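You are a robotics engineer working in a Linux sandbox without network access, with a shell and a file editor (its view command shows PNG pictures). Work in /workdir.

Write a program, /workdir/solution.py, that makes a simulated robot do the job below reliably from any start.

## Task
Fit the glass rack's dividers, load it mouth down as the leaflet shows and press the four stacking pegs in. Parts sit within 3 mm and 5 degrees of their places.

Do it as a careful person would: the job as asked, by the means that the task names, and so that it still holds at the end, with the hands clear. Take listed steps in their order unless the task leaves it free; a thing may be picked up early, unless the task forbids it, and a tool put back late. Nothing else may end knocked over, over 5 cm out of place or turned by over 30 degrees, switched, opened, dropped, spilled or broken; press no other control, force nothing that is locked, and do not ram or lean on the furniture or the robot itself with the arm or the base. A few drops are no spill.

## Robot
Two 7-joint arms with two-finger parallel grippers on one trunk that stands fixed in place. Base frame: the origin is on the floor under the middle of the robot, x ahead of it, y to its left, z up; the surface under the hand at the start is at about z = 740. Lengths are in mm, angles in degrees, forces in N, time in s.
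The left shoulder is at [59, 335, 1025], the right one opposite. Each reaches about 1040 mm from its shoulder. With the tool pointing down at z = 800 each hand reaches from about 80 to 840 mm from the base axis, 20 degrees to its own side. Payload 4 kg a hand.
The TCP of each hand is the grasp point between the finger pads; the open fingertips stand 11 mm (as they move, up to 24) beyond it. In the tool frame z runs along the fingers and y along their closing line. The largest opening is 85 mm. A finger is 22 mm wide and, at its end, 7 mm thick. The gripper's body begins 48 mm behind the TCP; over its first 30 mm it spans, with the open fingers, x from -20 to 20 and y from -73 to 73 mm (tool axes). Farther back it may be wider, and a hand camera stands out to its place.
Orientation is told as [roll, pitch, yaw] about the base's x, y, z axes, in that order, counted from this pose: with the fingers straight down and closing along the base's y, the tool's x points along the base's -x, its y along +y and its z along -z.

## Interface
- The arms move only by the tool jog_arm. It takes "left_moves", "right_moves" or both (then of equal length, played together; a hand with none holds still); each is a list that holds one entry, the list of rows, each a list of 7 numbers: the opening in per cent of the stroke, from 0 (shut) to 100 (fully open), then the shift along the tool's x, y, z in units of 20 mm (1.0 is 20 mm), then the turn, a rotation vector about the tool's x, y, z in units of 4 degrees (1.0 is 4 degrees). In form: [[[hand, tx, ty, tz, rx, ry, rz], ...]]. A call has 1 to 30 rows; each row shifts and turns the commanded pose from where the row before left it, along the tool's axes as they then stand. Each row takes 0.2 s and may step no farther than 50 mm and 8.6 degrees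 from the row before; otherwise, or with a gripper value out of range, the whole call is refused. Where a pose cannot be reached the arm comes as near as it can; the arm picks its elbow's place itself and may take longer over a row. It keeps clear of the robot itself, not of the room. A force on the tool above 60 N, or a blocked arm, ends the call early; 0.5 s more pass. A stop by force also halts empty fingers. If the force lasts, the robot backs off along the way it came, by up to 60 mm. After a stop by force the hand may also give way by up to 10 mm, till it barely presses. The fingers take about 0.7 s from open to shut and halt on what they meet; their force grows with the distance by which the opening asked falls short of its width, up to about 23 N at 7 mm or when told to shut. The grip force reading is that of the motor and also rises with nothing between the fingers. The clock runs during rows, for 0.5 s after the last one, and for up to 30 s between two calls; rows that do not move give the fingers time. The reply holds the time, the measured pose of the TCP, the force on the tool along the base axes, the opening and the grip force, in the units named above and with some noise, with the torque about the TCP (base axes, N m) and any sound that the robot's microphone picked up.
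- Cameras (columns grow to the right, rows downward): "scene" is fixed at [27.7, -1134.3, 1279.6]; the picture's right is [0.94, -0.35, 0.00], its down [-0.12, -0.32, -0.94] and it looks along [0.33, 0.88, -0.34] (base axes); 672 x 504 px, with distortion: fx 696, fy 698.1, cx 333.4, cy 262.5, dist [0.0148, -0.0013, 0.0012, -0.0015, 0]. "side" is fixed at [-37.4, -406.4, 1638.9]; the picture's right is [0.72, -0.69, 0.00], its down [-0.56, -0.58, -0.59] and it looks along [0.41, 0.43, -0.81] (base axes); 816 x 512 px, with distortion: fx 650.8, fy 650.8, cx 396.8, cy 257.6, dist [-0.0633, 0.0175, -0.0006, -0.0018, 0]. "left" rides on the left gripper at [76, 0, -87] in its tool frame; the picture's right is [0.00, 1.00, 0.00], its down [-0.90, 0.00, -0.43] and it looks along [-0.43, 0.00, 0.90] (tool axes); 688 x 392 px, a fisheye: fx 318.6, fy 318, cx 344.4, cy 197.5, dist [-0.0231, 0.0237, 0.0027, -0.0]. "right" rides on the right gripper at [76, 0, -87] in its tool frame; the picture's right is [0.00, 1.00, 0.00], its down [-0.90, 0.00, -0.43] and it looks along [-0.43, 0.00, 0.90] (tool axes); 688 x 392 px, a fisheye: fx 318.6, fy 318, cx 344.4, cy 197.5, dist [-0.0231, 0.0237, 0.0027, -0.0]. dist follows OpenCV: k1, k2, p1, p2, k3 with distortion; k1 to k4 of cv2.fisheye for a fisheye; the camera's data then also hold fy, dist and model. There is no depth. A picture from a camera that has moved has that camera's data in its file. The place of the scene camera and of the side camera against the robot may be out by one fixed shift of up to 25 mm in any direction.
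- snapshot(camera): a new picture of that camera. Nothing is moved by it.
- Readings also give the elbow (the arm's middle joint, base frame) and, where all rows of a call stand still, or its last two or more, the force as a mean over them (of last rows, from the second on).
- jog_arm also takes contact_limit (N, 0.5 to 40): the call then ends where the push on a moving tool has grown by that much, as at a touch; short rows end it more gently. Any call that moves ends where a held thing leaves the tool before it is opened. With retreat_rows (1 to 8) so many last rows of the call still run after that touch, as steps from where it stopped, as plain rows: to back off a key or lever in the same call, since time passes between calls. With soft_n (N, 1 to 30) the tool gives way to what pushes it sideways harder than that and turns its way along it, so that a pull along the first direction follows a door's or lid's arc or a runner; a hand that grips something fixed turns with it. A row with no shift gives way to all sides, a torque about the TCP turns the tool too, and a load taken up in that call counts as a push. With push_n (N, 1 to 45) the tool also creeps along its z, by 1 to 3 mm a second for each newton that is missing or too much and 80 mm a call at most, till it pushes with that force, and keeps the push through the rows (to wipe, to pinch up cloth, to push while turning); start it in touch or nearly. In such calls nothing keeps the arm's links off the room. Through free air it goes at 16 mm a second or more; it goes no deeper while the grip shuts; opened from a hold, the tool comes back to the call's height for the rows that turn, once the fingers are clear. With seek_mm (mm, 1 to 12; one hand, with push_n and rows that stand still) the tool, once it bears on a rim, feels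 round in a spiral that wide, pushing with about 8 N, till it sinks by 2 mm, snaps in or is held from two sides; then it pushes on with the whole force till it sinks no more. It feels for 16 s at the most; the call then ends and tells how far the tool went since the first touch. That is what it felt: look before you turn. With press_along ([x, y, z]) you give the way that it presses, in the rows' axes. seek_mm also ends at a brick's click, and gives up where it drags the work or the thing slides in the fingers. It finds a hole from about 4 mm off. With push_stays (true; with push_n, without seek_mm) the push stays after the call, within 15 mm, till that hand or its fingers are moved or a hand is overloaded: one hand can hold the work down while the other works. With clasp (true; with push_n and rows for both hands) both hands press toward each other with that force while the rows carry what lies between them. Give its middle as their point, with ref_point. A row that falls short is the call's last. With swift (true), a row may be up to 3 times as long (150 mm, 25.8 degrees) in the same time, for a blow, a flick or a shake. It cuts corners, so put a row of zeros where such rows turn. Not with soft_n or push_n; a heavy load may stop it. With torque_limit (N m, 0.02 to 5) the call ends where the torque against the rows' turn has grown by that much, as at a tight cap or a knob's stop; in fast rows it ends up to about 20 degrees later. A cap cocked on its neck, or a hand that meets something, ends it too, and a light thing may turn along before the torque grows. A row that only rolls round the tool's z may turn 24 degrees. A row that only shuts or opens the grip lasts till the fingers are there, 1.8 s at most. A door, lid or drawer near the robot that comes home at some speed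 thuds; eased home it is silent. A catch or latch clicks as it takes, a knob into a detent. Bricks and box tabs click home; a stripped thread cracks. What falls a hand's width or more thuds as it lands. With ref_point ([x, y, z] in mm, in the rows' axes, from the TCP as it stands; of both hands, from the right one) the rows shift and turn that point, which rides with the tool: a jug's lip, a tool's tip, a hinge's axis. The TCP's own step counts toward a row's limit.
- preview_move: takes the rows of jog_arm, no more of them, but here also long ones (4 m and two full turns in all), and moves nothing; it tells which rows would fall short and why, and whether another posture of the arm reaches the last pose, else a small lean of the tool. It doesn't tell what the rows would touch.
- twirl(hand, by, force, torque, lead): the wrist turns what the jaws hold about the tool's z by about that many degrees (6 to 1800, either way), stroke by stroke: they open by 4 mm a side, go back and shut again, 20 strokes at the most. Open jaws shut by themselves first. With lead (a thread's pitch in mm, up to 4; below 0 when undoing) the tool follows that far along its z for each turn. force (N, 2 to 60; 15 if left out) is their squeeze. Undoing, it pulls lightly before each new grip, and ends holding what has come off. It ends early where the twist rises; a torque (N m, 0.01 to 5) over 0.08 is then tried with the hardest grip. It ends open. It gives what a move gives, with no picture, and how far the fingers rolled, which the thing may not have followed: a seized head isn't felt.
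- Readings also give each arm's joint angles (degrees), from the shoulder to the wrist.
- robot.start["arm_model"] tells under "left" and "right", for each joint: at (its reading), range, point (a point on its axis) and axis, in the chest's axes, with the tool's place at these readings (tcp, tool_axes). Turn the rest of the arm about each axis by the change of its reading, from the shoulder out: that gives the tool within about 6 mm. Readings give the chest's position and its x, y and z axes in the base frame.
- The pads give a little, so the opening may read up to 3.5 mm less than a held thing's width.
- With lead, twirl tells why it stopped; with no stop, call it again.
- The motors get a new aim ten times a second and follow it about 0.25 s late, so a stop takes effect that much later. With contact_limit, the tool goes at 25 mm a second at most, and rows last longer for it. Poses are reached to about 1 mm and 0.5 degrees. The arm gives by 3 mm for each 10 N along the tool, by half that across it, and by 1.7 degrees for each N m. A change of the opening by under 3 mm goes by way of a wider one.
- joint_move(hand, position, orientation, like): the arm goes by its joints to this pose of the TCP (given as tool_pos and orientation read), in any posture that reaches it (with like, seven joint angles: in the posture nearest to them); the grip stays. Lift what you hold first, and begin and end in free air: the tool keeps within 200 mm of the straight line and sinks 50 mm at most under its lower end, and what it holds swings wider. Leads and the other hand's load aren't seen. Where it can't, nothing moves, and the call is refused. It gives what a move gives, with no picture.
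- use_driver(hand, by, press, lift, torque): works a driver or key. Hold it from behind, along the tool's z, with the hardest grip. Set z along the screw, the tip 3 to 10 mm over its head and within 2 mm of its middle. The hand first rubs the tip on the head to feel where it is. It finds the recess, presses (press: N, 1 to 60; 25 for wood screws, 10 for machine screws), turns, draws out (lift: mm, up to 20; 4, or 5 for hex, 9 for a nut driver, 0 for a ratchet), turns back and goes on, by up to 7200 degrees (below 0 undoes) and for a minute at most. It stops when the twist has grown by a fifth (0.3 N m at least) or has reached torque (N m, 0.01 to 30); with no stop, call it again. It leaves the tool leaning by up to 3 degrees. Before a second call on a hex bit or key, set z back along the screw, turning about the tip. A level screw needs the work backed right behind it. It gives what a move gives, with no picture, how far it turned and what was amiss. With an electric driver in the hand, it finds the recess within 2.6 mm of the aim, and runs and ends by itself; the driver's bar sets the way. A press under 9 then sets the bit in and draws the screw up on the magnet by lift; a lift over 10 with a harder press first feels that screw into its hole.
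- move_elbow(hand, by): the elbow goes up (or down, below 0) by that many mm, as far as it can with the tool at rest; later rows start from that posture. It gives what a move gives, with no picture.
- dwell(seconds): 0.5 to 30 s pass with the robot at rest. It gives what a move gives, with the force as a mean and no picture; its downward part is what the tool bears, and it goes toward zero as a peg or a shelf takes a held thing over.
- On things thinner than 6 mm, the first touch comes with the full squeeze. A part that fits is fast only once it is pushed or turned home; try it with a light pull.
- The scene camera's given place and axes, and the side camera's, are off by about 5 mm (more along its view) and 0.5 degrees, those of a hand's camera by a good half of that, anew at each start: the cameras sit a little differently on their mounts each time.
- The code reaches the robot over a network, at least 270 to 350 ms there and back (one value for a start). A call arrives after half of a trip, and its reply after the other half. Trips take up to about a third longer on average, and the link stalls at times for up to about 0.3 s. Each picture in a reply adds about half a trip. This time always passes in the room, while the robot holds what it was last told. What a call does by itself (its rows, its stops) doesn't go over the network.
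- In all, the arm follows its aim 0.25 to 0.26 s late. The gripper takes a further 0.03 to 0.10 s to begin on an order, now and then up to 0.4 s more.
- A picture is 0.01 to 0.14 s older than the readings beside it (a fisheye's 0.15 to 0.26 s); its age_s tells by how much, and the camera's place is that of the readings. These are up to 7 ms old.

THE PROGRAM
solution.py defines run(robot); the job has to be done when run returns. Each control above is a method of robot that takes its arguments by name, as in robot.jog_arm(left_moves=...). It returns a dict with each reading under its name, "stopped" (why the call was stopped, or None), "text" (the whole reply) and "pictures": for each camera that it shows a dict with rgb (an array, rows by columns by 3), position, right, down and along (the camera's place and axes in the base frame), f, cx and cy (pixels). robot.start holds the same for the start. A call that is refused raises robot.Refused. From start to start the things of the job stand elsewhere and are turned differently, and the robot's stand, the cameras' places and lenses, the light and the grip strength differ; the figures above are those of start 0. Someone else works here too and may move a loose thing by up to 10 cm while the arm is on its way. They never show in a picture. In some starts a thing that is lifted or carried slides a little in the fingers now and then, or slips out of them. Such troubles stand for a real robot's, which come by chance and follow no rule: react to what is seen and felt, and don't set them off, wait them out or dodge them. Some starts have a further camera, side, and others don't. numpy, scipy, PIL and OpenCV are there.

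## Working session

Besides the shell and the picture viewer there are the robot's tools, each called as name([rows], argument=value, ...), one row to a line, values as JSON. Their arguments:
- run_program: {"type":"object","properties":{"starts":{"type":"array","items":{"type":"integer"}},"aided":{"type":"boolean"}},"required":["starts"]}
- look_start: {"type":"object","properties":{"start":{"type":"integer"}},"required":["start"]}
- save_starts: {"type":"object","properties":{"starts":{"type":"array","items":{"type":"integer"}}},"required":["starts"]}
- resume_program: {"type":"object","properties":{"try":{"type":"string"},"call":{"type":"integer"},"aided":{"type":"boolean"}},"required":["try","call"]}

Start 0 reads:
time: 0.0
left_tool_pos: [513.5, 177.9, 1014.8]
left_orientation: [0.0, 0.0, 0.0]
left_ft_force: [0.2, 0.8, 0.0]
left_wrist_torque: [-0.01, -0.01, 0.0]
left_grip_width: 85.1
left_finger_force: 0.1
left_joint angles: [-10.1, 32.4, -48.8, 79.5, 24.3, 78.8, 141.2]
left_elbow: [276.7, 379.8, 1381.6]
right_tool_pos: [482.6, -250.0, 1025.9]
right_orientation: [0.0, 0.0, 0.0]
right_ft_force: [1.8, -0.4, 0.5]
right_wrist_torque: [0.02, 0.0, -0.03]
right_grip_width: 85.4
right_finger_force: 0.0
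right_joint angles: [-31.2, 33.0, -69.3, 87.4, 31.1, 81.1, 140.1]
right_elbow: [246.0, -456.0, 1383.0]
chest position: [0.1, -0.0, 1024.8]
chest axes: [[1.0, 0.0004, 0.0], [-0.0004, 1.0, 0.0], [0.0, 0.0, 1.0]]
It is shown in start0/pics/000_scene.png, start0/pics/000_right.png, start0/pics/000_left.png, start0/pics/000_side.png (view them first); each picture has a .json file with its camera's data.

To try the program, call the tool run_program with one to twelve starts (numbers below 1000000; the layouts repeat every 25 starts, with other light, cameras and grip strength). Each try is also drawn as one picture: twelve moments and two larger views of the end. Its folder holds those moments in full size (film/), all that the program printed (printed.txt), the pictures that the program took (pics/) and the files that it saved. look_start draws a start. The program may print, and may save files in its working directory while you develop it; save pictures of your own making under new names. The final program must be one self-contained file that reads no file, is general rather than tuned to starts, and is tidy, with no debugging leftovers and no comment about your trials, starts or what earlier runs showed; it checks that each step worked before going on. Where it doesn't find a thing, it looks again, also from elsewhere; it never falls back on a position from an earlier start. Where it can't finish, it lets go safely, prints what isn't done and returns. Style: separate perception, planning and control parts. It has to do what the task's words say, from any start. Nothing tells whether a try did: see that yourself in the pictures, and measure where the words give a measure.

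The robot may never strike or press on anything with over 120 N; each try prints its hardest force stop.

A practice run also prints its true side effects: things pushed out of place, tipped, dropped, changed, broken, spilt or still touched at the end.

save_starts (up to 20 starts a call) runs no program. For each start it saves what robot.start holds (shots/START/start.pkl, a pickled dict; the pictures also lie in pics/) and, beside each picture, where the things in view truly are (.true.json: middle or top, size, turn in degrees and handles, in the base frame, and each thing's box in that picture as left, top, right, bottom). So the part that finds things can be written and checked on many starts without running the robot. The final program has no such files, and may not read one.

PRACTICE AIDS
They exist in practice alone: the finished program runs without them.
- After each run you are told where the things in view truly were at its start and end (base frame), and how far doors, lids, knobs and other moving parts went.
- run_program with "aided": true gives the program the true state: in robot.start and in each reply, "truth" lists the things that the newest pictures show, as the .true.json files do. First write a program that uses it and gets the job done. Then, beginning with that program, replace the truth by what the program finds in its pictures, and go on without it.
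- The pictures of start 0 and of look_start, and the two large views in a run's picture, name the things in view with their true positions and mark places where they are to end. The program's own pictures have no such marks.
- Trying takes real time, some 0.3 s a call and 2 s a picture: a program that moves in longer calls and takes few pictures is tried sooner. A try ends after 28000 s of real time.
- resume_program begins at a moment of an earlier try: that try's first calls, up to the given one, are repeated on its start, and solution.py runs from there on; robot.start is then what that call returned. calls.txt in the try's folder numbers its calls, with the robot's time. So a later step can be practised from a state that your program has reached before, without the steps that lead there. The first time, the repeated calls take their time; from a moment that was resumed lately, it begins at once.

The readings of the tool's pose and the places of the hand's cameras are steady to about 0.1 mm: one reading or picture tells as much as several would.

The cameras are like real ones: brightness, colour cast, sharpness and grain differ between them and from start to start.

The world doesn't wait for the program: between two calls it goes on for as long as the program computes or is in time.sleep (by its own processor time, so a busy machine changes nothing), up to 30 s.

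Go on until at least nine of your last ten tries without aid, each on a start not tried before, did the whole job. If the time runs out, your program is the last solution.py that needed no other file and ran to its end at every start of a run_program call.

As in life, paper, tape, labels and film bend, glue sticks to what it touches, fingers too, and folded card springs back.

```bash
cd /workdir; ls -laR . | head -50; nproc; free -g; python3 -c "import cv2, numpy, scipy; print(cv2.__version__, numpy.__version__, scipy.__version__)"; python3 --version
```

```text
.:
total 16
drwxr-xr-x  4 agent agent 4096 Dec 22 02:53 .
drwxr-xr-x 22 root  root  4096 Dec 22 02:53 ..
drwxr-xr-x  2 agent agent 4096 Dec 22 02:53 pics
drwxr-xr-x  3 agent agent 4096 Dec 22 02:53 start0

./pics:
total 8
drwxr-xr-x 2 agent agent 4096 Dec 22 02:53 .
drwxr-xr-x 4 agent agent 4096 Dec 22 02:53 ..

./start0:
total 12
drwxr-xr-x 3 agent agent 4096 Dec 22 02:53 .
drwxr-xr-x 4 agent agent 4096 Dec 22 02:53 ..
drwxr-xr-x 2 agent agent 4096 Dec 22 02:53 pics

./start0/pics:
total 1640
drwxr-xr-x 2 agent agent   4096 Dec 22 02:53 .
drwxr-xr-x 3 agent agent   4096 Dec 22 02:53 ..
-rw-r--r-- 1 agent agent    267 Jan  1  1970 000_left.json
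-rw-r--r-- 1 agent agent 326019 Jan  1  1970 000_left.png
-rw-r--r-- 1 agent agent    268 Jan  1  1970 000_right.json
-rw-r--r-- 1 agent agent 348046 Jan  1  1970 000_right.png
-rw-r--r-- 1 agent agent    275 Jan  1  1970 000_scene.json
-rw-r--r-- 1 agent agent 419905 Jan  1  1970 000_scene.png
-rw-r--r-- 1 agent agent    277 Jan  1  1970 000_side.json
-rw-r--r-- 1 agent agent 554541 Jan  1  1970 000_side.png
2
               total        used        free      shared  buff/cache   available
Mem:               3           0           3           0           0           3
Swap:              0           0           0
4.12.0 2.3.5 1.16.1
Python 3.13.15
```

View /workdir/start0/pics/000_scene.png

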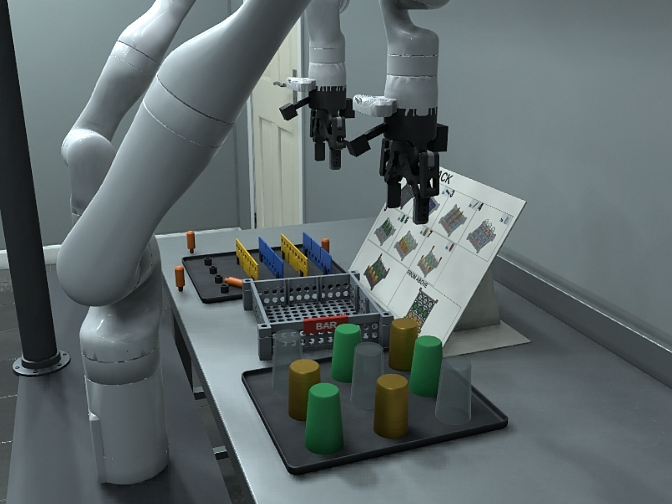

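View /workdir/start0/pics/000_right.png

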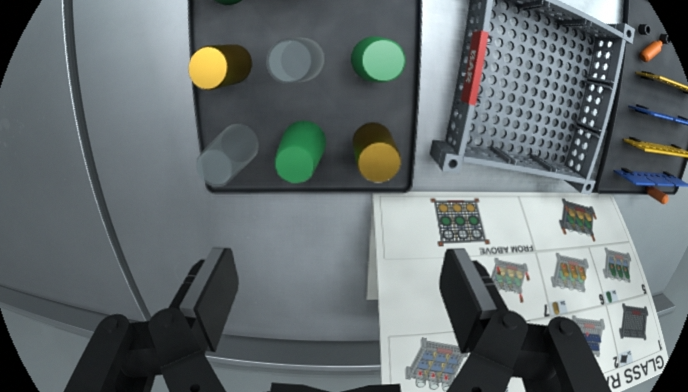

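View /workdir/start0/pics/000_left.png

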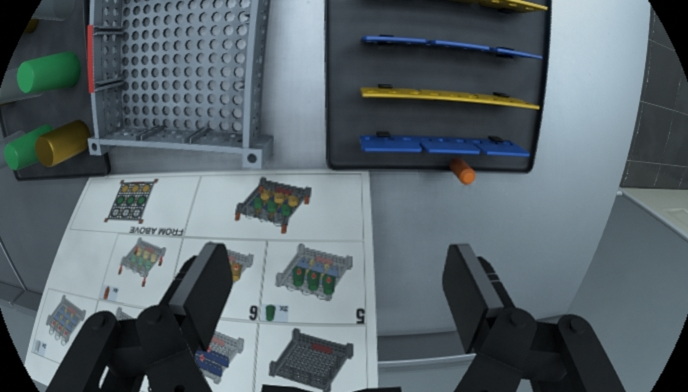

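View /workdir/start0/pics/000_side.png

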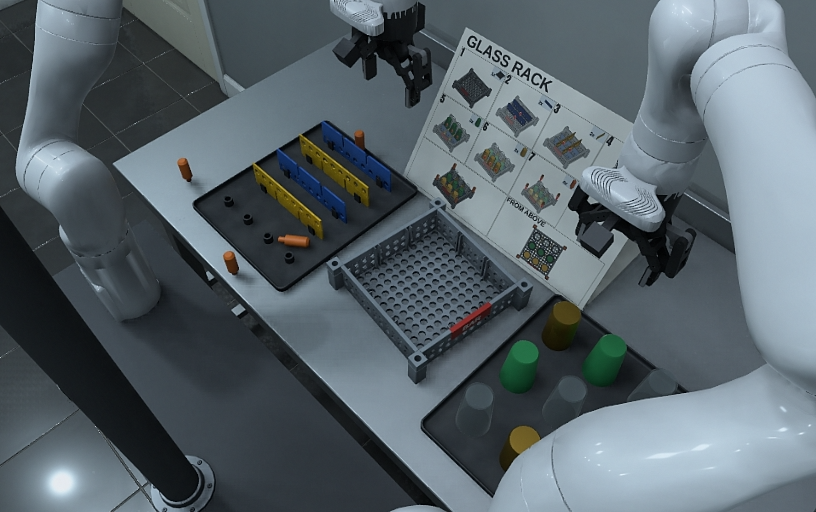

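look_start(start=0)

```text
time: 0.0
left_tool_pos: [513.5, 177.9, 1014.8]
left_orientation: [0.0, 0.0, 0.0]
left_ft_force: [0.2, 0.8, 0.0]
left_wrist_torque: [-0.01, -0.01, 0.0]
left_grip_width: 85.1
left_finger_force: 0.1
left_joint angles: [-10.1, 32.4, -48.8, 79.5, 24.3, 78.8, 141.2]
left_elbow: [276.7, 379.8, 1381.6]
right_tool_pos: [482.6, -250.0, 1025.9]
right_orientation: [0.0, 0.0, 0.0]
right_ft_force: [1.8, -0.4, 0.5]
right_wrist_torque: [0.02, 0.0, -0.03]
right_grip_width: 85.4
right_finger_force: 0.0
right_joint angles: [-31.2, 33.0, -69.3, 87.4, 31.1, 81.1, 140.1]
right_elbow: [246.0, -456.0, 1383.0]
chest position: [0.1, -0.0, 1024.8]
chest axes: [[1.0, 0.0004, 0.0], [-0.0004, 1.0, 0.0], [0.0, 0.0, 1.0]]
pictures: runs/001_start0/pics/000_scene.png, runs/001_start0/pics/000_right.png, runs/001_start0/pics/000_left.png, runs/001_start0/pics/000_side.png
```

save_starts(starts=[0,1,2,3,4,5,6,7,8,9,10,11])

```text
shots/0: start.pkl, 
shots/1: start.pkl, pics/000_scene.true.json, pics/000_right.true.json, pics/000_left.true.json, pics/000_side.true.json
shots/2: start.pkl, 
shots/3: start.pkl, 
shots/4: start.pkl, pics/000_scene.true.json, pics/000_right.true.json, pics/000_left.true.json, pics/000_side.true.json
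shots/5: start.pkl, 
shots/6: start.pkl, 
shots/7: start.pkl, 
shots/8: start.pkl, 
shots/9: start.pkl, 
shots/10: start.pkl, 
shots/11: start.pkl, pics/000_scene.true.json, pics/000_right.true.json, pics/000_left.true.json, pics/000_side.true.json
```

```bash
cd /workdir; for f in start0/pics/*.json; do echo $f; cat $f; echo; done
```

```text
start0/pics/000_left.json
{"position": [437.3, 177.6, 1101.8], "right": [-0.0008, 1.0, 0.0002], "down": [0.9029, 0.0006, 0.4298], "along": [0.4298, 0.0005, -0.9029], "f": 318.6, "cx": 344.4, "cy": 197.5, "fy": 318.0, "dist": [-0.0231, 0.0237, 0.0027, -0.0], "model": "fisheye", "age_s": 0.198}
start0/pics/000_right.json
{"position": [406.3, -250.9, 1111.6], "right": [-0.0004, 1.0, 0.0004], "down": [0.9027, 0.0002, 0.4303], "along": [0.4303, 0.0005, -0.9027], "f": 318.6, "cx": 344.4, "cy": 197.5, "fy": 318.0, "dist": [-0.0231, 0.0237, 0.0027, -0.0], "model": "fisheye", "age_s": 0.199}
start0/pics/000_scene.json
{"position": [27.7, -1134.3, 1279.6], "right": [0.9373, -0.3485, 0.0], "down": [-0.1186, -0.319, -0.9403], "along": [0.3277, 0.8814, -0.3404], "f": 696.0, "cx": 333.4, "cy": 262.5, "fy": 698.1, "dist": [0.0148, -0.0013, 0.0012, -0.0015, 0], "model": "radial", "age_s": 0.094}
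start0/pics/000_side.json
{"position": [-37.4, -406.4, 1638.9], "right": [0.7231, -0.6908, 0.0], "down": [-0.5565, -0.5826, -0.5923], "along": [0.4092, 0.4283, -0.8057], "f": 650.8, "cx": 396.8, "cy": 257.6, "fy": 650.8, "dist": [-0.0633, 0.0175, -0.0006, -0.0018, 0], "model": "radial", "age_s": 0.118}
```

```bash
cd /workdir; find . -type f | head -100; cat shots/1/pics/000_scene.true.json; echo; cat shots/1/pics/000_side.true.json
```

```text
./shots/3/start.pkl
./shots/3/pics/000_scene.png
./shots/3/pics/000_left.json
./shots/3/pics/000_left.png
./shots/3/pics/000_scene.json
./shots/3/pics/000_right.png
./shots/3/pics/000_side.json
./shots/3/pics/000_right.json
./shots/3/pics/000_side.png
./shots/8/start.pkl
./shots/8/pics/000_scene.png
./shots/8/pics/000_left.json
./shots/8/pics/000_left.png
./shots/8/pics/000_scene.json
./shots/8/pics/000_right.png
./shots/8/pics/000_side.json
./shots/8/pics/000_right.json
./shots/8/pics/000_side.png
./shots/5/start.pkl
./shots/5/pics/000_scene.png
./shots/5/pics/000_left.json
./shots/5/pics/000_left.png
./shots/5/pics/000_scene.json
./shots/5/pics/000_right.png
./shots/5/pics/000_side.json
./shots/5/pics/000_right.json
./shots/5/pics/000_side.png
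./shots/9/start.pkl
./shots/9/pics/000_scene.png
./shots/9/pics/000_left.json
./shots/9/pics/000_left.png
./shots/9/pics/000_scene.json
./shots/9/pics/000_right.png
./shots/9/pics/000_side.json
./shots/9/pics/000_right.json
./shots/9/pics/000_side.png
./shots/2/start.pkl
./shots/2/pics/000_scene.png
./shots/2/pics/000_left.json
./shots/2/pics/000_left.png
./shots/2/pics/000_scene.json
./shots/2/pics/000_right.png
./shots/2/pics/000_side.json
./shots/2/pics/000_right.json
./shots/2/pics/000_side.png
./shots/11/start.pkl
./shots/11/pics/000_scene.png
./shots/11/pics/000_left.json
./shots/11/pics/000_left.png
./shots/11/pics/000_side.true.json
./shots/11/pics/000_scene.json
./shots/11/pics/000_scene.true.json
./shots/11/pics/000_right.true.json
./shots/11/pics/000_right.png
./shots/11/pics/000_left.true.json
./shots/11/pics/000_side.json
./shots/11/pics/000_right.json
./shots/11/pics/000_side.png
./shots/6/start.pkl
./shots/6/pics/000_scene.png
./shots/6/pics/000_left.json
./shots/6/pics/000_left.png
./shots/6/pics/000_scene.json
./shots/6/pics/000_right.png
./shots/6/pics/000_side.json
./shots/6/pics/000_right.json
./shots/6/pics/000_side.png
./shots/7/start.pkl
./shots/7/pics/000_scene.png
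./shots/7/pics/000_left.json
./shots/7/pics/000_left.png
./shots/7/pics/000_scene.json
./shots/7/pics/000_right.png
./shots/7/pics/000_side.json
./shots/7/pics/000_right.json
./shots/7/pics/000_side.png
./shots/0/start.pkl
./shots/0/pics/000_scene.png
./shots/0/pics/000_left.json
./shots/0/pics/000_left.png
./shots/0/pics/000_scene.json
./shots/0/pics/000_right.png
./shots/0/pics/000_side.json
./shots/0/pics/000_right.json
./shots/0/pics/000_side.png
./shots/10/start.pkl
./shots/10/pics/000_scene.png
./shots/10/pics/000_left.json
./shots/10/pics/000_left.png
./shots/10/pics/000_scene.json
./shots/10/pics/000_right.png
./shots/10/pics/000_side.json
./shots/10/pics/000_right.json
./shots/10/pics/000_side.png
./shots/4/start.pkl
./shots/4/pics/000_scene.png
./shots/4/pics/000_left.json
./shots/4/pics/000_left.png
./shots/4/pics/000_side.true.json
./shots/4/pics/000_scene.json
{"time_s": 0.0, "things": [{"name": "glass rack", "centre": [560.0, 0.0, 770.0], "size": [237.0, 237.0, 61.0], "yaw": -90.0, "tilt": 0, "foot_top_z": [740.0, 801.0], "box": [173, 254, 409, 404]}, {"name": "blue divider", "centre": [681.0, 310.0, 771.0], "size": [193.0, 3.0, 54.0], "yaw": -91.0, "tilt": 0, "foot_top_z": [744.0, 798.0], "box": [217, 212, 274, 268]}, {"name": "yellow divider", "centre": [626.0, 311.0, 771.0], "size": [193.0, 3.0, 54.0], "yaw": -91.0, "tilt": 0, "foot_top_z": [744.0, 798.0], "box": [191, 217, 247, 275]}, {"name": "blue divider", "centre": [571.0, 312.0, 771.0], "size": [193.0, 3.0, 54.0], "yaw": -91.0, "tilt": 0, "foot_top_z": [744.0, 798.0], "box": [165, 223, 220, 283]}, {"name": "yellow divider", "centre": [516.0, 313.0, 771.0], "size": [193.0, 3.0, 54.0], "yaw": -91.0, "tilt": 0, "foot_top_z": [744.0, 798.0], "box": [136, 229, 190, 292]}, {"name": "brass measure", "centre":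 [647.0, -197.0, 782.0], "size": [49.0, 48.0, 76.0], "yaw": 89.0, "tilt": 180, "foot_top_z": [744.0, 820.0], "box": [415, 311, 455, 381]}, {"name": "brass measure", "centre": [545.0, -361.0, 782.0], "size": [49.0, 48.0, 76.0], "yaw": 89.0, "tilt": 180, "foot_top_z": [744.0, 820.0], "box": [461, 398, 516, 490]}, {"name": "brass measure", "centre": [446.0, -276.0, 782.0], "size": [49.0, 48.0, 76.0], "yaw": 89.0, "tilt": 180, "foot_top_z": [744.0, 820.0], "box": [335, 396, 383, 487]}, {"name": "green beaker", "centre": [646.0, -280.0, 785.0], "size": [54.0, 53.0, 82.0], "yaw": 89.0, "tilt": 180, "foot_top_z": [744.0, 826.0], "box": [462, 332, 509, 407]}, {"name": "green beaker", "centre": [547.0, -195.0, 785.0], "size": [54.0, 53.0, 82.0], "yaw": 89.0, "tilt": 180, "foot_top_z": [744.0, 826.0], "box": [354, 331, 399, 412]}, {"name": "green beaker", "centre": [445.0, -359.0, 785.0], "size": [54.0, 53.0, 82.0], "yaw": 89.0, "tilt": 180, "foot_top_z": [744.0, 826.0], "box": [388, 433, 446, 528]}, {"name": "tasting glass", "centre": [447.0, -193.0, 788.0], "size": [52.0, 51.0, 88.0], "yaw": 89.0, "tilt": 180, "foot_top_z": [744.0, 832.0], "box": [287, 355, 334, 445]}, {"name": "tasting glass", "centre": [546.0, -278.0, 788.0], "size": [52.0, 51.0, 88.0], "yaw": 89.0, "tilt": 180, "foot_top_z": [744.0, 832.0], "box": [403, 355, 451, 445]}, {"name": "tasting glass", "centre": [645.0, -363.0, 788.0], "size": [52.0, 51.0, 88.0], "yaw": 89.0, "tilt": 180, "foot_top_z": [744.0, 832.0], "box": [519, 356, 575, 450]}, {"name": "stacking peg", "centre": [796.0, 342.0, 767.0], "size": [19.0, 19.0, 55.0], "yaw": 168.0, "tilt": 0, "foot_top_z": [740.0, 795.0], "box": [279, 209, 289, 236]}, {"name": "stacking peg", "centre": [510.0, 476.0, 767.0], "size": [19.0, 19.0, 55.0], "yaw": -174.0, "tilt":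 0, "foot_top_z": [740.0, 795.0], "box": [113, 222, 126, 249]}]}
{"time_s": 0.0, "things": [{"name": "glass rack", "centre": [560.0, 0.0, 770.0], "size": [237.0, 237.0, 61.0], "yaw": -90.0, "tilt": 0, "foot_top_z": [740.0, 801.0], "box": [343, 201, 496, 324]}, {"name": "blue divider", "centre": [681.0, 310.0, 771.0], "size": [193.0, 3.0, 54.0], "yaw": -91.0, "tilt": 0, "foot_top_z": [744.0, 798.0], "box": [241, 291, 318, 380]}, {"name": "yellow divider", "centre": [626.0, 311.0, 771.0], "size": [193.0, 3.0, 54.0], "yaw": -91.0, "tilt": 0, "foot_top_z": [744.0, 798.0], "box": [266, 300, 340, 393]}, {"name": "blue divider", "centre": [571.0, 312.0, 771.0], "size": [193.0, 3.0, 54.0], "yaw": -91.0, "tilt": 0, "foot_top_z": [744.0, 798.0], "box": [293, 312, 364, 409]}, {"name": "yellow divider", "centre": [516.0, 313.0, 771.0], "size": [193.0, 3.0, 54.0], "yaw": -91.0, "tilt": 0, "foot_top_z": [744.0, 798.0], "box": [321, 324, 389, 424]}, {"name": "brass measure", "centre": [647.0, -197.0, 782.0], "size": [49.0, 48.0, 76.0], "yaw": 89.0, "tilt": 180, "foot_top_z": [744.0, 820.0], "box": [417, 177, 438, 213]}, {"name": "brass measure", "centre": [545.0, -361.0, 782.0], "size": [49.0, 48.0, 76.0], "yaw": 89.0, "tilt": 180, "foot_top_z": [744.0, 820.0], "box": [480, 158, 503, 192]}, {"name": "brass measure", "centre": [446.0, -276.0, 782.0], "size": [49.0, 48.0, 76.0], "yaw": 89.0, "tilt": 180, "foot_top_z": [744.0, 820.0], "box": [504, 185, 530, 221]}, {"name": "green beaker", "centre": [646.0, -280.0, 785.0], "size": [54.0, 53.0, 82.0], "yaw": 89.0, "tilt": 180, "foot_top_z": [744.0, 826.0], "box": [433, 160, 453, 197]}, {"name": "green beaker", "centre": [547.0, -195.0, 785.0], "size": [54.0, 53.0, 82.0], "yaw": 89.0, "tilt": 180, "foot_top_z": [744.0, 826.0], "box": [452, 187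, 475, 227]}, {"name": "green beaker", "centre": [445.0, -359.0, 785.0], "size": [54.0, 53.0, 82.0], "yaw": 89.0, "tilt": 180, "foot_top_z": [744.0, 826.0], "box": [519, 167, 541, 205]}, {"name": "tasting glass", "centre": [447.0, -193.0, 788.0], "size": [52.0, 51.0, 88.0], "yaw": 89.0, "tilt": 180, "foot_top_z": [744.0, 832.0], "box": [492, 198, 518, 240]}, {"name": "tasting glass", "centre": [546.0, -278.0, 788.0], "size": [52.0, 51.0, 88.0], "yaw": 89.0, "tilt": 180, "foot_top_z": [744.0, 832.0], "box": [470, 168, 490, 208]}, {"name": "tasting glass", "centre": [645.0, -363.0, 788.0], "size": [52.0, 51.0, 88.0], "yaw": 89.0, "tilt": 180, "foot_top_z": [744.0, 832.0], "box": [452, 146, 466, 181]}, {"name": "stacking peg", "centre": [796.0, 342.0, 767.0], "size": [19.0, 19.0, 55.0], "yaw": 168.0, "tilt": 0, "foot_top_z": [740.0, 795.0], "box": [216, 308, 230, 331]}, {"name": "stacking peg", "centre": [510.0, 476.0, 767.0], "size": [19.0, 19.0, 55.0], "yaw": -174.0, "tilt": 0, "foot_top_z": [740.0, 795.0], "box": [293, 441, 309, 465]}]}
```

View /workdir/runs/001_start0/pics/000_side.png

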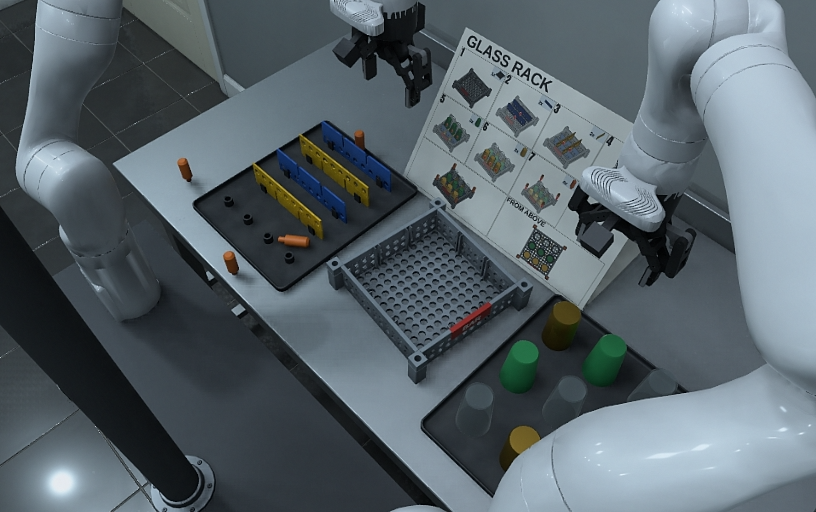

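```bash
cd /workdir; cat > /tmp/a.py <<'E'
import pickle, numpy as np, cv2, glob
for s in range(12):
    d=pickle.load(open(f'shots/{s}/start.pkl','rb'))
    if s in (0,1):
        for k,v in d.items():
            if k=='pictures':
                for c,p in v.items():
                    print(c,{a:(b.shape if a=='rgb' else b) for a,b in p.items()})
            else: print(k,':',v)
    else:
        print(s,d['left_tool_pos'],d['right_tool_pos'],d['left_orientation'],d['right_orientation'],d['chest position'], [(c,p['rgb'].shape,p.get('model'),p['position']) for c,p in d['pictures'].items()])
for cam in ['scene','side','left','right']:
    ims=[]
    for s in range(12):
        im=cv2.imread(f'shots/{s}/pics/000_{cam}.png')
        if im is None: im=np.zeros((400,600,3),np.uint8)
        im=cv2.resize(im,(640,420)); cv2.putText(im,str(s),(10,30),0,1,(0,0,255),2)
        ims.append(im)
    m=np.vstack([np.hstack(ims[i*3:i*3+3]) for i in range(4)])
    cv2.imwrite(f'/tmp/m_{cam}.png',m)
E
python3 /tmp/a.py
```

```text
stopped : None
text : time: 0.0
left_tool_pos: [513.5, 177.9, 1014.8]
left_orientation: [0.0, 0.0, 0.0]
left_ft_force: [0.2, 0.8, 0.0]
left_wrist_torque: [-0.01, -0.01, 0.0]
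left_grip_width: 85.1
left_finger_force: 0.1
left_joint angles: [-10.1, 32.4, -48.8, 79.5, 24.3, 78.8, 141.2]
left_elbow: [276.7, 379.8, 1381.6]
right_tool_pos: [482.6, -250.0, 1025.9]
right_orientation: [0.0, 0.0, 0.0]
right_ft_force: [1.8, -0.4, 0.5]
right_wrist_torque: [0.02, 0.0, -0.03]
right_grip_width: 85.4
right_finger_force: 0.0
right_joint angles: [-31.2, 33.0, -69.3, 87.4, 31.1, 81.1, 140.1]
right_elbow: [246.0, -456.0, 1383.0]
chest position: [0.1, -0.0, 1024.8]
chest axes: [[1.0, 0.0004, 0.0], [-0.0004, 1.0, 0.0], [0.0, 0.0, 1.0]]
time : 0.0
left_tool_pos : [513.5, 177.9, 1014.8]
left_orientation : [0.0, 0.0, 0.0]
left_ft_force : [0.2, 0.8, 0.0]
left_wrist_torque : [-0.01, -0.01, 0.0]
left_grip_width : 85.1
left_finger_force : 0.1
left_joint angles : [-10.1, 32.4, -48.8, 79.5, 24.3, 78.8, 141.2]
left_elbow : [276.7, 379.8, 1381.6]
right_tool_pos : [482.6, -250.0, 1025.9]
right_orientation : [0.0, 0.0, 0.0]
right_ft_force : [1.8, -0.4, 0.5]
right_wrist_torque : [0.02, 0.0, -0.03]
right_grip_width : 85.4
right_finger_force : 0.0
right_joint angles : [-31.2, 33.0, -69.3, 87.4, 31.1, 81.1, 140.1]
right_elbow : [246.0, -456.0, 1383.0]
chest position : [0.1, -0.0, 1024.8]
chest axes : [[1.0, 0.0004, 0.0], [-0.0004, 1.0, 0.0], [0.0, 0.0, 1.0]]
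scene {'position': array([   27.7, -1134.3,  1279.6]), 'right': array([ 0.9373, -0.3485,  0.    ]), 'down': array([-0.1186, -0.319 , -0.9403]), 'along': array([ 0.3277,  0.8814, -0.3404]), 'f': 696.0, 'cx': 333.4, 'cy': 262.5, 'fy': 698.1, 'dist': array([ 0.0148, -0.0013,  0.0012, -0.0015,  0.    ]), 'model': 'radial', 'age_s': 0.094, 'rgb': (504, 672, 3)}
right {'position': array([ 406.3, -250.9, 1111.6]), 'right': array([-4.e-04,  1.e+00,  4.e-04]), 'down': array([9.027e-01, 2.000e-04, 4.303e-01]), 'along': array([ 4.303e-01,  5.000e-04, -9.027e-01]), 'f': 318.6, 'cx': 344.4, 'cy': 197.5, 'fy': 318.0, 'dist': array([-0.0231,  0.0237,  0.0027, -0.    ]), 'model': 'fisheye', 'age_s': 0.199, 'rgb': (392, 688, 3)}
left {'position': array([ 437.3,  177.6, 1101.8]), 'right': array([-8.e-04,  1.e+00,  2.e-04]), 'down': array([9.029e-01, 6.000e-04, 4.298e-01]), 'along': array([ 4.298e-01,  5.000e-04, -9.029e-01]), 'f': 318.6, 'cx': 344.4, 'cy': 197.5, 'fy': 318.0, 'dist': array([-0.0231,  0.0237,  0.0027, -0.    ]), 'model': 'fisheye', 'age_s': 0.198, 'rgb': (392, 688, 3)}
side {'position': array([ -37.4, -406.4, 1638.9]), 'right': array([ 0.7231, -0.6908,  0.    ]), 'down': array([-0.5565, -0.5826, -0.5923]), 'along': array([ 0.4092,  0.4283, -0.8057]), 'f': 650.8, 'cx': 396.8, 'cy': 257.6, 'fy': 650.8, 'dist': array([-0.0633,  0.0175, -0.0006, -0.0018,  0.    ]), 'model': 'radial', 'age_s': 0.118, 'rgb': (512, 816, 3)}
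arm_model : {'left': {'at': [-10.09, 32.4, -48.76, 79.5, 24.25, 78.84, 141.16], 'range': [[-175.0, 175.0], [-126.0, 126.0], [-175.0, 175.0], [2.0, 145.0], [-175.0, 175.0], [-117.0, 117.0], [-175.0, 175.0]], 'point': [[60.0, 330.0, -128.4], [59.1, 335.3, 0.0], [168.9, 361.3, 177.6], [276.7, 376.2, 357.8], [432.8, 243.2, 320.1], [513.6, 177.9, 299.6], [513.5, 177.8, 132.1]], 'axis': [[0.0, 0.0, -1.0], [-0.1752, 0.9845, 0.0], [0.5276, 0.0939, 0.8443], [0.5096, 0.7602, -0.4029], [0.7645, -0.615, -0.1935], [0.6268, 0.7792, 0.0], [0.0, 0.0, -1.0]], 'slides': [False, False, False, False, False, False, False], 'tcp': [513.5, 177.8, -9.9], 'tool_axes': [[-1.0, -0.0004, 0.0], [-0.0004, 1.0, 0.0], [0.0, 0.0, -1.0]]}, 'right': {'at': [-31.17, 33.05, -69.28, 87.37, 31.09, 81.07, 140.14], 'range': [[-175.0, 175.0], [-126.0, 126.0], [-175.0, 175.0], [2.0, 145.0], [-175.0, 175.0], [-117.0, 117.0], [-175.0, 175.0]], 'point': [[60.0, -330.0, -128.4], [57.2, -334.6, 0.0], [152.1, -399.4, 176.3], [247.1, -454.3, 355.9], [402.1, -317.8, 327.0], [482.3, -250.6, 310.7], [482.4, -250.4, 143.2]], 'axis': [[0.0, 0.0, 1.0], [0.5176, 0.8556, 0.0], [-0.4666, 0.2822, -0.8382], [-0.4877, 0.7085, 0.51], [-0.7585, -0.6332, 0.1543], [-0.6409, 0.7677, -0.0002], [-0.0008, -0.0004, 1.0]], 'slides': [False, False, False, False, False, False, False], 'tcp': [482.5, -250.3, 1.2], 'tool_axes': [[-1.0, 0.0001, -0.0008], [0.0001, 1.0, 0.0004], [0.0008, 0.0004, -1.0]]}}
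stopped : None
text : time: 0.0
left_tool_pos: [507.5, 193.8, 1052.9]
left_orientation: [0.0, 0.0, 0.1]
left_ft_force: [0.3, 0.5, -0.5]
left_wrist_torque: [0.0, -0.01, 0.01]
left_grip_width: 85.2
left_finger_force: 0.0
left_joint angles: [-5.0, 25.9, -35.0, 76.7, 14.6, 81.9, 150.6]
left_elbow: [239.5, 354.0, 1406.6]
right_tool_pos: [407.5, -212.9, 1096.9]
right_orientation: [0.0, 0.0, 0.0]
right_ft_force: [-0.2, 0.3, -0.1]
right_wrist_torque: [0.0, 0.0, 0.01]
right_grip_width: 85.3
right_finger_force: 0.0
right_joint angles: [-34.8, 20.1, -74.0, 87.6, 19.4, 86.7, 140.7]
right_elbow: [167.4, -421.4, 1420.4]
chest position: [0.2, -0.1, 1024.9]
chest axes: [[1.0, 0.0004, 0.0], [-0.0004, 1.0, 0.0], [0.0, 0.0, 1.0]]
time : 0.0
left_tool_pos : [507.5, 193.8, 1052.9]
left_orientation : [0.0, 0.0, 0.1]
left_ft_force : [0.3, 0.5, -0.5]
left_wrist_torque : [0.0, -0.01, 0.01]
left_grip_width : 85.2
left_finger_force : 0.0
left_joint angles : [-5.0, 25.9, -35.0, 76.7, 14.6, 81.9, 150.6]
left_elbow : [239.5, 354.0, 1406.6]
right_tool_pos : [407.5, -212.9, 1096.9]
right_orientation : [0.0, 0.0, 0.0]
right_ft_force : [-0.2, 0.3, -0.1]
right_wrist_torque : [0.0, 0.0, 0.01]
right_grip_width : 85.3
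right_finger_force : 0.0
right_joint angles : [-34.8, 20.1, -74.0, 87.6, 19.4, 86.7, 140.7]
right_elbow : [167.4, -421.4, 1420.4]
chest position : [0.2, -0.1, 1024.9]
chest axes : [[1.0, 0.0004, 0.0], [-0.0004, 1.0, 0.0], [0.0, 0.0, 1.0]]
scene {'position': array([  82.9, -679.4, 1183.9]), 'right': array([ 0.7707, -0.6372,  0.    ]), 'down': array([-0.2486, -0.3007, -0.9207]), 'along': array([ 0.5867,  0.7096, -0.3902]), 'f': 647.5, 'cx': 333.4, 'cy': 262.5, 'fy': 649.4, 'dist': array([ 0.0148, -0.0013,  0.0012, -0.0015,  0.    ]), 'model': 'radial', 'age_s': 0.052, 'rgb': (504, 672, 3)}
right {'position': array([ 332. , -213.4, 1182.6]), 'right': array([-0.0018,  1.    , -0.0011]), 'down': array([0.9029, 0.002 , 0.4298]), 'along': array([ 4.298e-01, -2.000e-04, -9.029e-01]), 'f': 318.6, 'cx': 344.4, 'cy': 197.5, 'fy': 318.0, 'dist': array([-0.0231,  0.0237,  0.0027, -0.    ]), 'model': 'fisheye', 'age_s': 0.211, 'rgb': (392, 688, 3)}
left {'position': array([ 431.5,  193.7, 1140.2]), 'right': array([-0.0024,  1.    , -0.0019]), 'down': array([0.9031, 0.003 , 0.4295]), 'along': array([ 4.295e-01, -7.000e-04, -9.031e-01]), 'f': 318.6, 'cx': 344.4, 'cy': 197.5, 'fy': 318.0, 'dist': array([-0.0231,  0.0237,  0.0027, -0.    ]), 'model': 'fisheye', 'age_s': 0.188, 'rgb': (392, 688, 3)}
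side {'position': array([ 220.3,  703.3, 1455.9]), 'right': array([-0.8665, -0.4992,  0.    ]), 'down': array([-0.3341,  0.5799, -0.743 ]), 'along': array([ 0.3709, -0.6438, -0.6693]), 'f': 498.1, 'cx': 396.8, 'cy': 257.6, 'fy': 498.0, 'dist': array([-0.0633,  0.0175, -0.0006, -0.0018,  0.    ]), 'model': 'radial', 'age_s': 0.083, 'rgb': (512, 816, 3)}
arm_model : {'left': {'at': [-4.95, 25.88, -34.97, 76.67, 14.62, 81.87, 150.62], 'range': [[-175.0, 175.0], [-126.0, 126.0], [-175.0, 175.0], [2.0, 145.0], [-175.0, 175.0], [-117.0, 117.0], [-175.0, 175.0]], 'point': [[60.0, 330.0, -128.4], [59.5, 335.4, 0.0], [150.5, 349.6, 189.3], [239.1, 352.1, 380.2], [416.2, 245.5, 352.5], [507.5, 193.9, 337.6], [507.5, 193.7, 170.1]], 'axis': [[0.0, 0.0, -1.0], [-0.0863, 0.9963, 0.0], [0.4348, 0.0377, 0.8997], [0.4431, 0.8609, -0.2502], [0.8631, -0.4851, -0.1406], [0.4899, 0.8718, -0.0002], [0.0005, -0.0005, -1.0]], 'slides': [False, False, False, False, False, False, False], 'tcp': [507.6, 193.6, 28.1], 'tool_axes': [[-1.0, -0.0007, -0.0005], [-0.0007, 1.0, -0.0005], [0.0005, -0.0005, -1.0]]}, 'right': {'at': [-34.76, 20.12, -73.98, 87.65, 19.35, 86.72, 140.65], 'range': [[-175.0, 175.0], [-126.0, 126.0], [-175.0, 175.0], [2.0, 145.0], [-175.0, 175.0], [-117.0, 117.0], [-175.0, 175.0]], 'point': [[60.0, -330.0, -128.4], [56.9, -334.4, 0.0], [112.8, -380.9, 197.5], [168.5, -417.4, 397.2], [325.6, -280.7, 387.6], [407.3, -213.5, 381.6], [407.3, -213.3, 214.2]], 'axis': [[0.0, 0.0, 1.0], [0.5701, 0.8216, 0.0], [-0.2826, 0.1961, -0.939], [-0.5841, 0.7413, 0.3306], [-0.7718, -0.6333, 0.0563], [-0.6343, 0.7731, -0.0002], [-0.0008, -0.0004, 1.0]], 'slides': [False, False, False, False, False, False, False], 'tcp': [407.4, -213.2, 72.1], 'tool_axes': [[-1.0, -0.0004, -0.0008], [-0.0004, 1.0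, 0.0004], [0.0008, 0.0004, -1.0]]}}
2 [503.5, 203.6, 1020.7] [548.5, -303.5, 994.2] [0.0, 0.0, 0.1] [0.0, 0.0, 0.0] [0.2, -0.1, 1024.9] [('scene', (504, 672, 3), 'radial', array([  94.7,  887.9, 1219.4])), ('right', (392, 688, 3), 'fisheye', array([ 472.6, -304. , 1080.1])), ('left', (392, 688, 3), 'fisheye', array([ 427.4,  203.3, 1107.4])), ('side', (512, 816, 3), 'radial', array([ 344.8, -667.5, 1438.9]))]
3 [457.1, 293.9, 1032.5] [436.2, -145.4, 1067.8] [0.0, 0.0, 0.1] [0.0, 0.0, 0.0] [-0.0, -0.0, 1024.8] [('scene', (504, 672, 3), 'radial', array([ 247.4,  922.4, 1156.7])), ('right', (392, 688, 3), 'fisheye', array([ 359.5, -145.1, 1153.6])), ('left', (392, 688, 3), 'fisheye', array([ 380.5,  293.9, 1119.5])), ('side', (512, 816, 3), 'radial', array([ 783.2,  916.7, 1763.8]))]
4 [374.1, 39.0, 1018.9] [435.8, -324.7, 1064.1] [0.0, 0.0, 0.0] [0.0, 0.0, 0.0] [0.0, -0.1, 1024.8] [('scene', (504, 672, 3), 'radial', array([  66. , -782.9, 1217.2])), ('right', (392, 688, 3), 'fisheye', array([ 359.1, -324. , 1149.6])), ('left', (392, 688, 3), 'fisheye', array([ 297.4,   39.4, 1106.1])), ('side', (512, 816, 3), 'radial', array([ 565.4,  593.2, 1442. ]))]
5 [506.2, 197.2, 1029.5] [491.2, -232.8, 1004.9] [0.0, 0.0, 0.1] [0.0, -0.1, 0.0] [-0.1, -0.1, 1024.6] [('scene', (504, 672, 3), 'radial', array([   4.8, 1464.6, 1301. ])), ('right', (392, 688, 3), 'fisheye', array([ 415.3, -232.9, 1090.6])), ('left', (392, 688, 3), 'fisheye', array([ 430. ,  197. , 1116.8])), ('side', (512, 816, 3), 'radial', array([ 913.9,  516.7, 1524.4]))]
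6 [453.9, 299.4, 1083.7] [426.8, -171.5, 1098.0] [0.0, -0.1, 0.1] [0.0, 0.0, 0.0] [-0.2, 0.1, 1024.8] [('scene', (504, 672, 3), 'radial', array([ 199.3,  823.4, 1209.6])), ('right', (392, 688, 3), 'fisheye', array([ 350.4, -172. , 1183.8])), ('left', (392, 688, 3), 'fisheye', array([ 377.6,  299.1, 1170.9])), ('side', (512, 816, 3), 'radial', array([ 726.1, -544.6, 1518.8]))]
7 [532.0, 111.2, 1021.5] [470.1, -272.8, 1056.1] [0.0, 0.0, 0.1] [0.0, 0.0, 0.0] [-0.0, -0.0, 1024.8] [('scene', (504, 672, 3), 'radial', array([ 208.3,  824.4, 1079.5])), ('right', (392, 688, 3), 'fisheye', array([ 394.1, -272.3, 1142.1])), ('left', (392, 688, 3), 'fisheye', array([ 455.7,  111.4, 1108.4])), ('side', (512, 816, 3), 'radial', array([-260.7, -766.4, 1688. ]))]
8 [460.8, 288.2, 1021.2] [528.9, -124.5, 1018.6] [0.0, 0.0, 0.0] [0.0, 0.0, 0.0] [0.1, -0.1, 1024.7] [('scene', (504, 672, 3), 'radial', array([  65.9, 1278.2, 1346.5])), ('right', (392, 688, 3), 'fisheye', array([ 453. , -124. , 1104.1])), ('left', (392, 688, 3), 'fisheye', array([ 384.5,  288.4, 1108.6])), ('side', (512, 816, 3), 'radial', array([ 732.5,  683.3, 1616.2]))]
9 [490.4, 234.2, 1036.6] [450.7, -90.9, 1036.3] [0.0, 0.0, 0.0] [0.0, 0.0, 0.0] [0.1, 0.0, 1024.7] [('scene', (504, 672, 3), 'radial', array([ 177.8,  918.8, 1183.6])), ('right', (392, 688, 3), 'fisheye', array([ 373.9,  -90.2, 1121.7])), ('left', (392, 688, 3), 'fisheye', array([ 413.8,  234.3, 1123.7])), ('side', (512, 816, 3), 'radial', array([ 790.3,  751.2, 1526.7]))]
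10 [446.6, 108.7, 1039.4] [522.9, -351.8, 1026.3] [-0.1, 0.0, 0.0] [0.0, -0.1, 0.1] [0.1, 0.1, 1024.7] [('scene', (504, 672, 3), 'radial', array([ 182.2,  746. , 1221.3])), ('right', (392, 688, 3), 'fisheye', array([ 447.1, -351.7, 1112.3])), ('left', (392, 688, 3), 'fisheye', array([ 370.3,  108.8, 1126.3])), ('side', (512, 816, 3), 'radial', array([ 198.2, -610. , 1495. ]))]
11 [435.1, 148.6, 1087.3] [441.6, -127.5, 1065.2] [0.0, 0.0, 0.0] [0.0, 0.0, 0.0] [-0.0, -0.0, 1025.0] [('scene', (504, 672, 3), 'radial', array([ 137.1, 1123.5, 1130.4])), ('right', (392, 688, 3), 'fisheye', array([ 365.2, -128.3, 1150.9])), ('left', (392, 688, 3), 'fisheye', array([ 358.9,  148.2, 1174.5])), ('side', (512, 816, 3), 'radial', array([ 772.4,  501.4, 1605.8]))]
```

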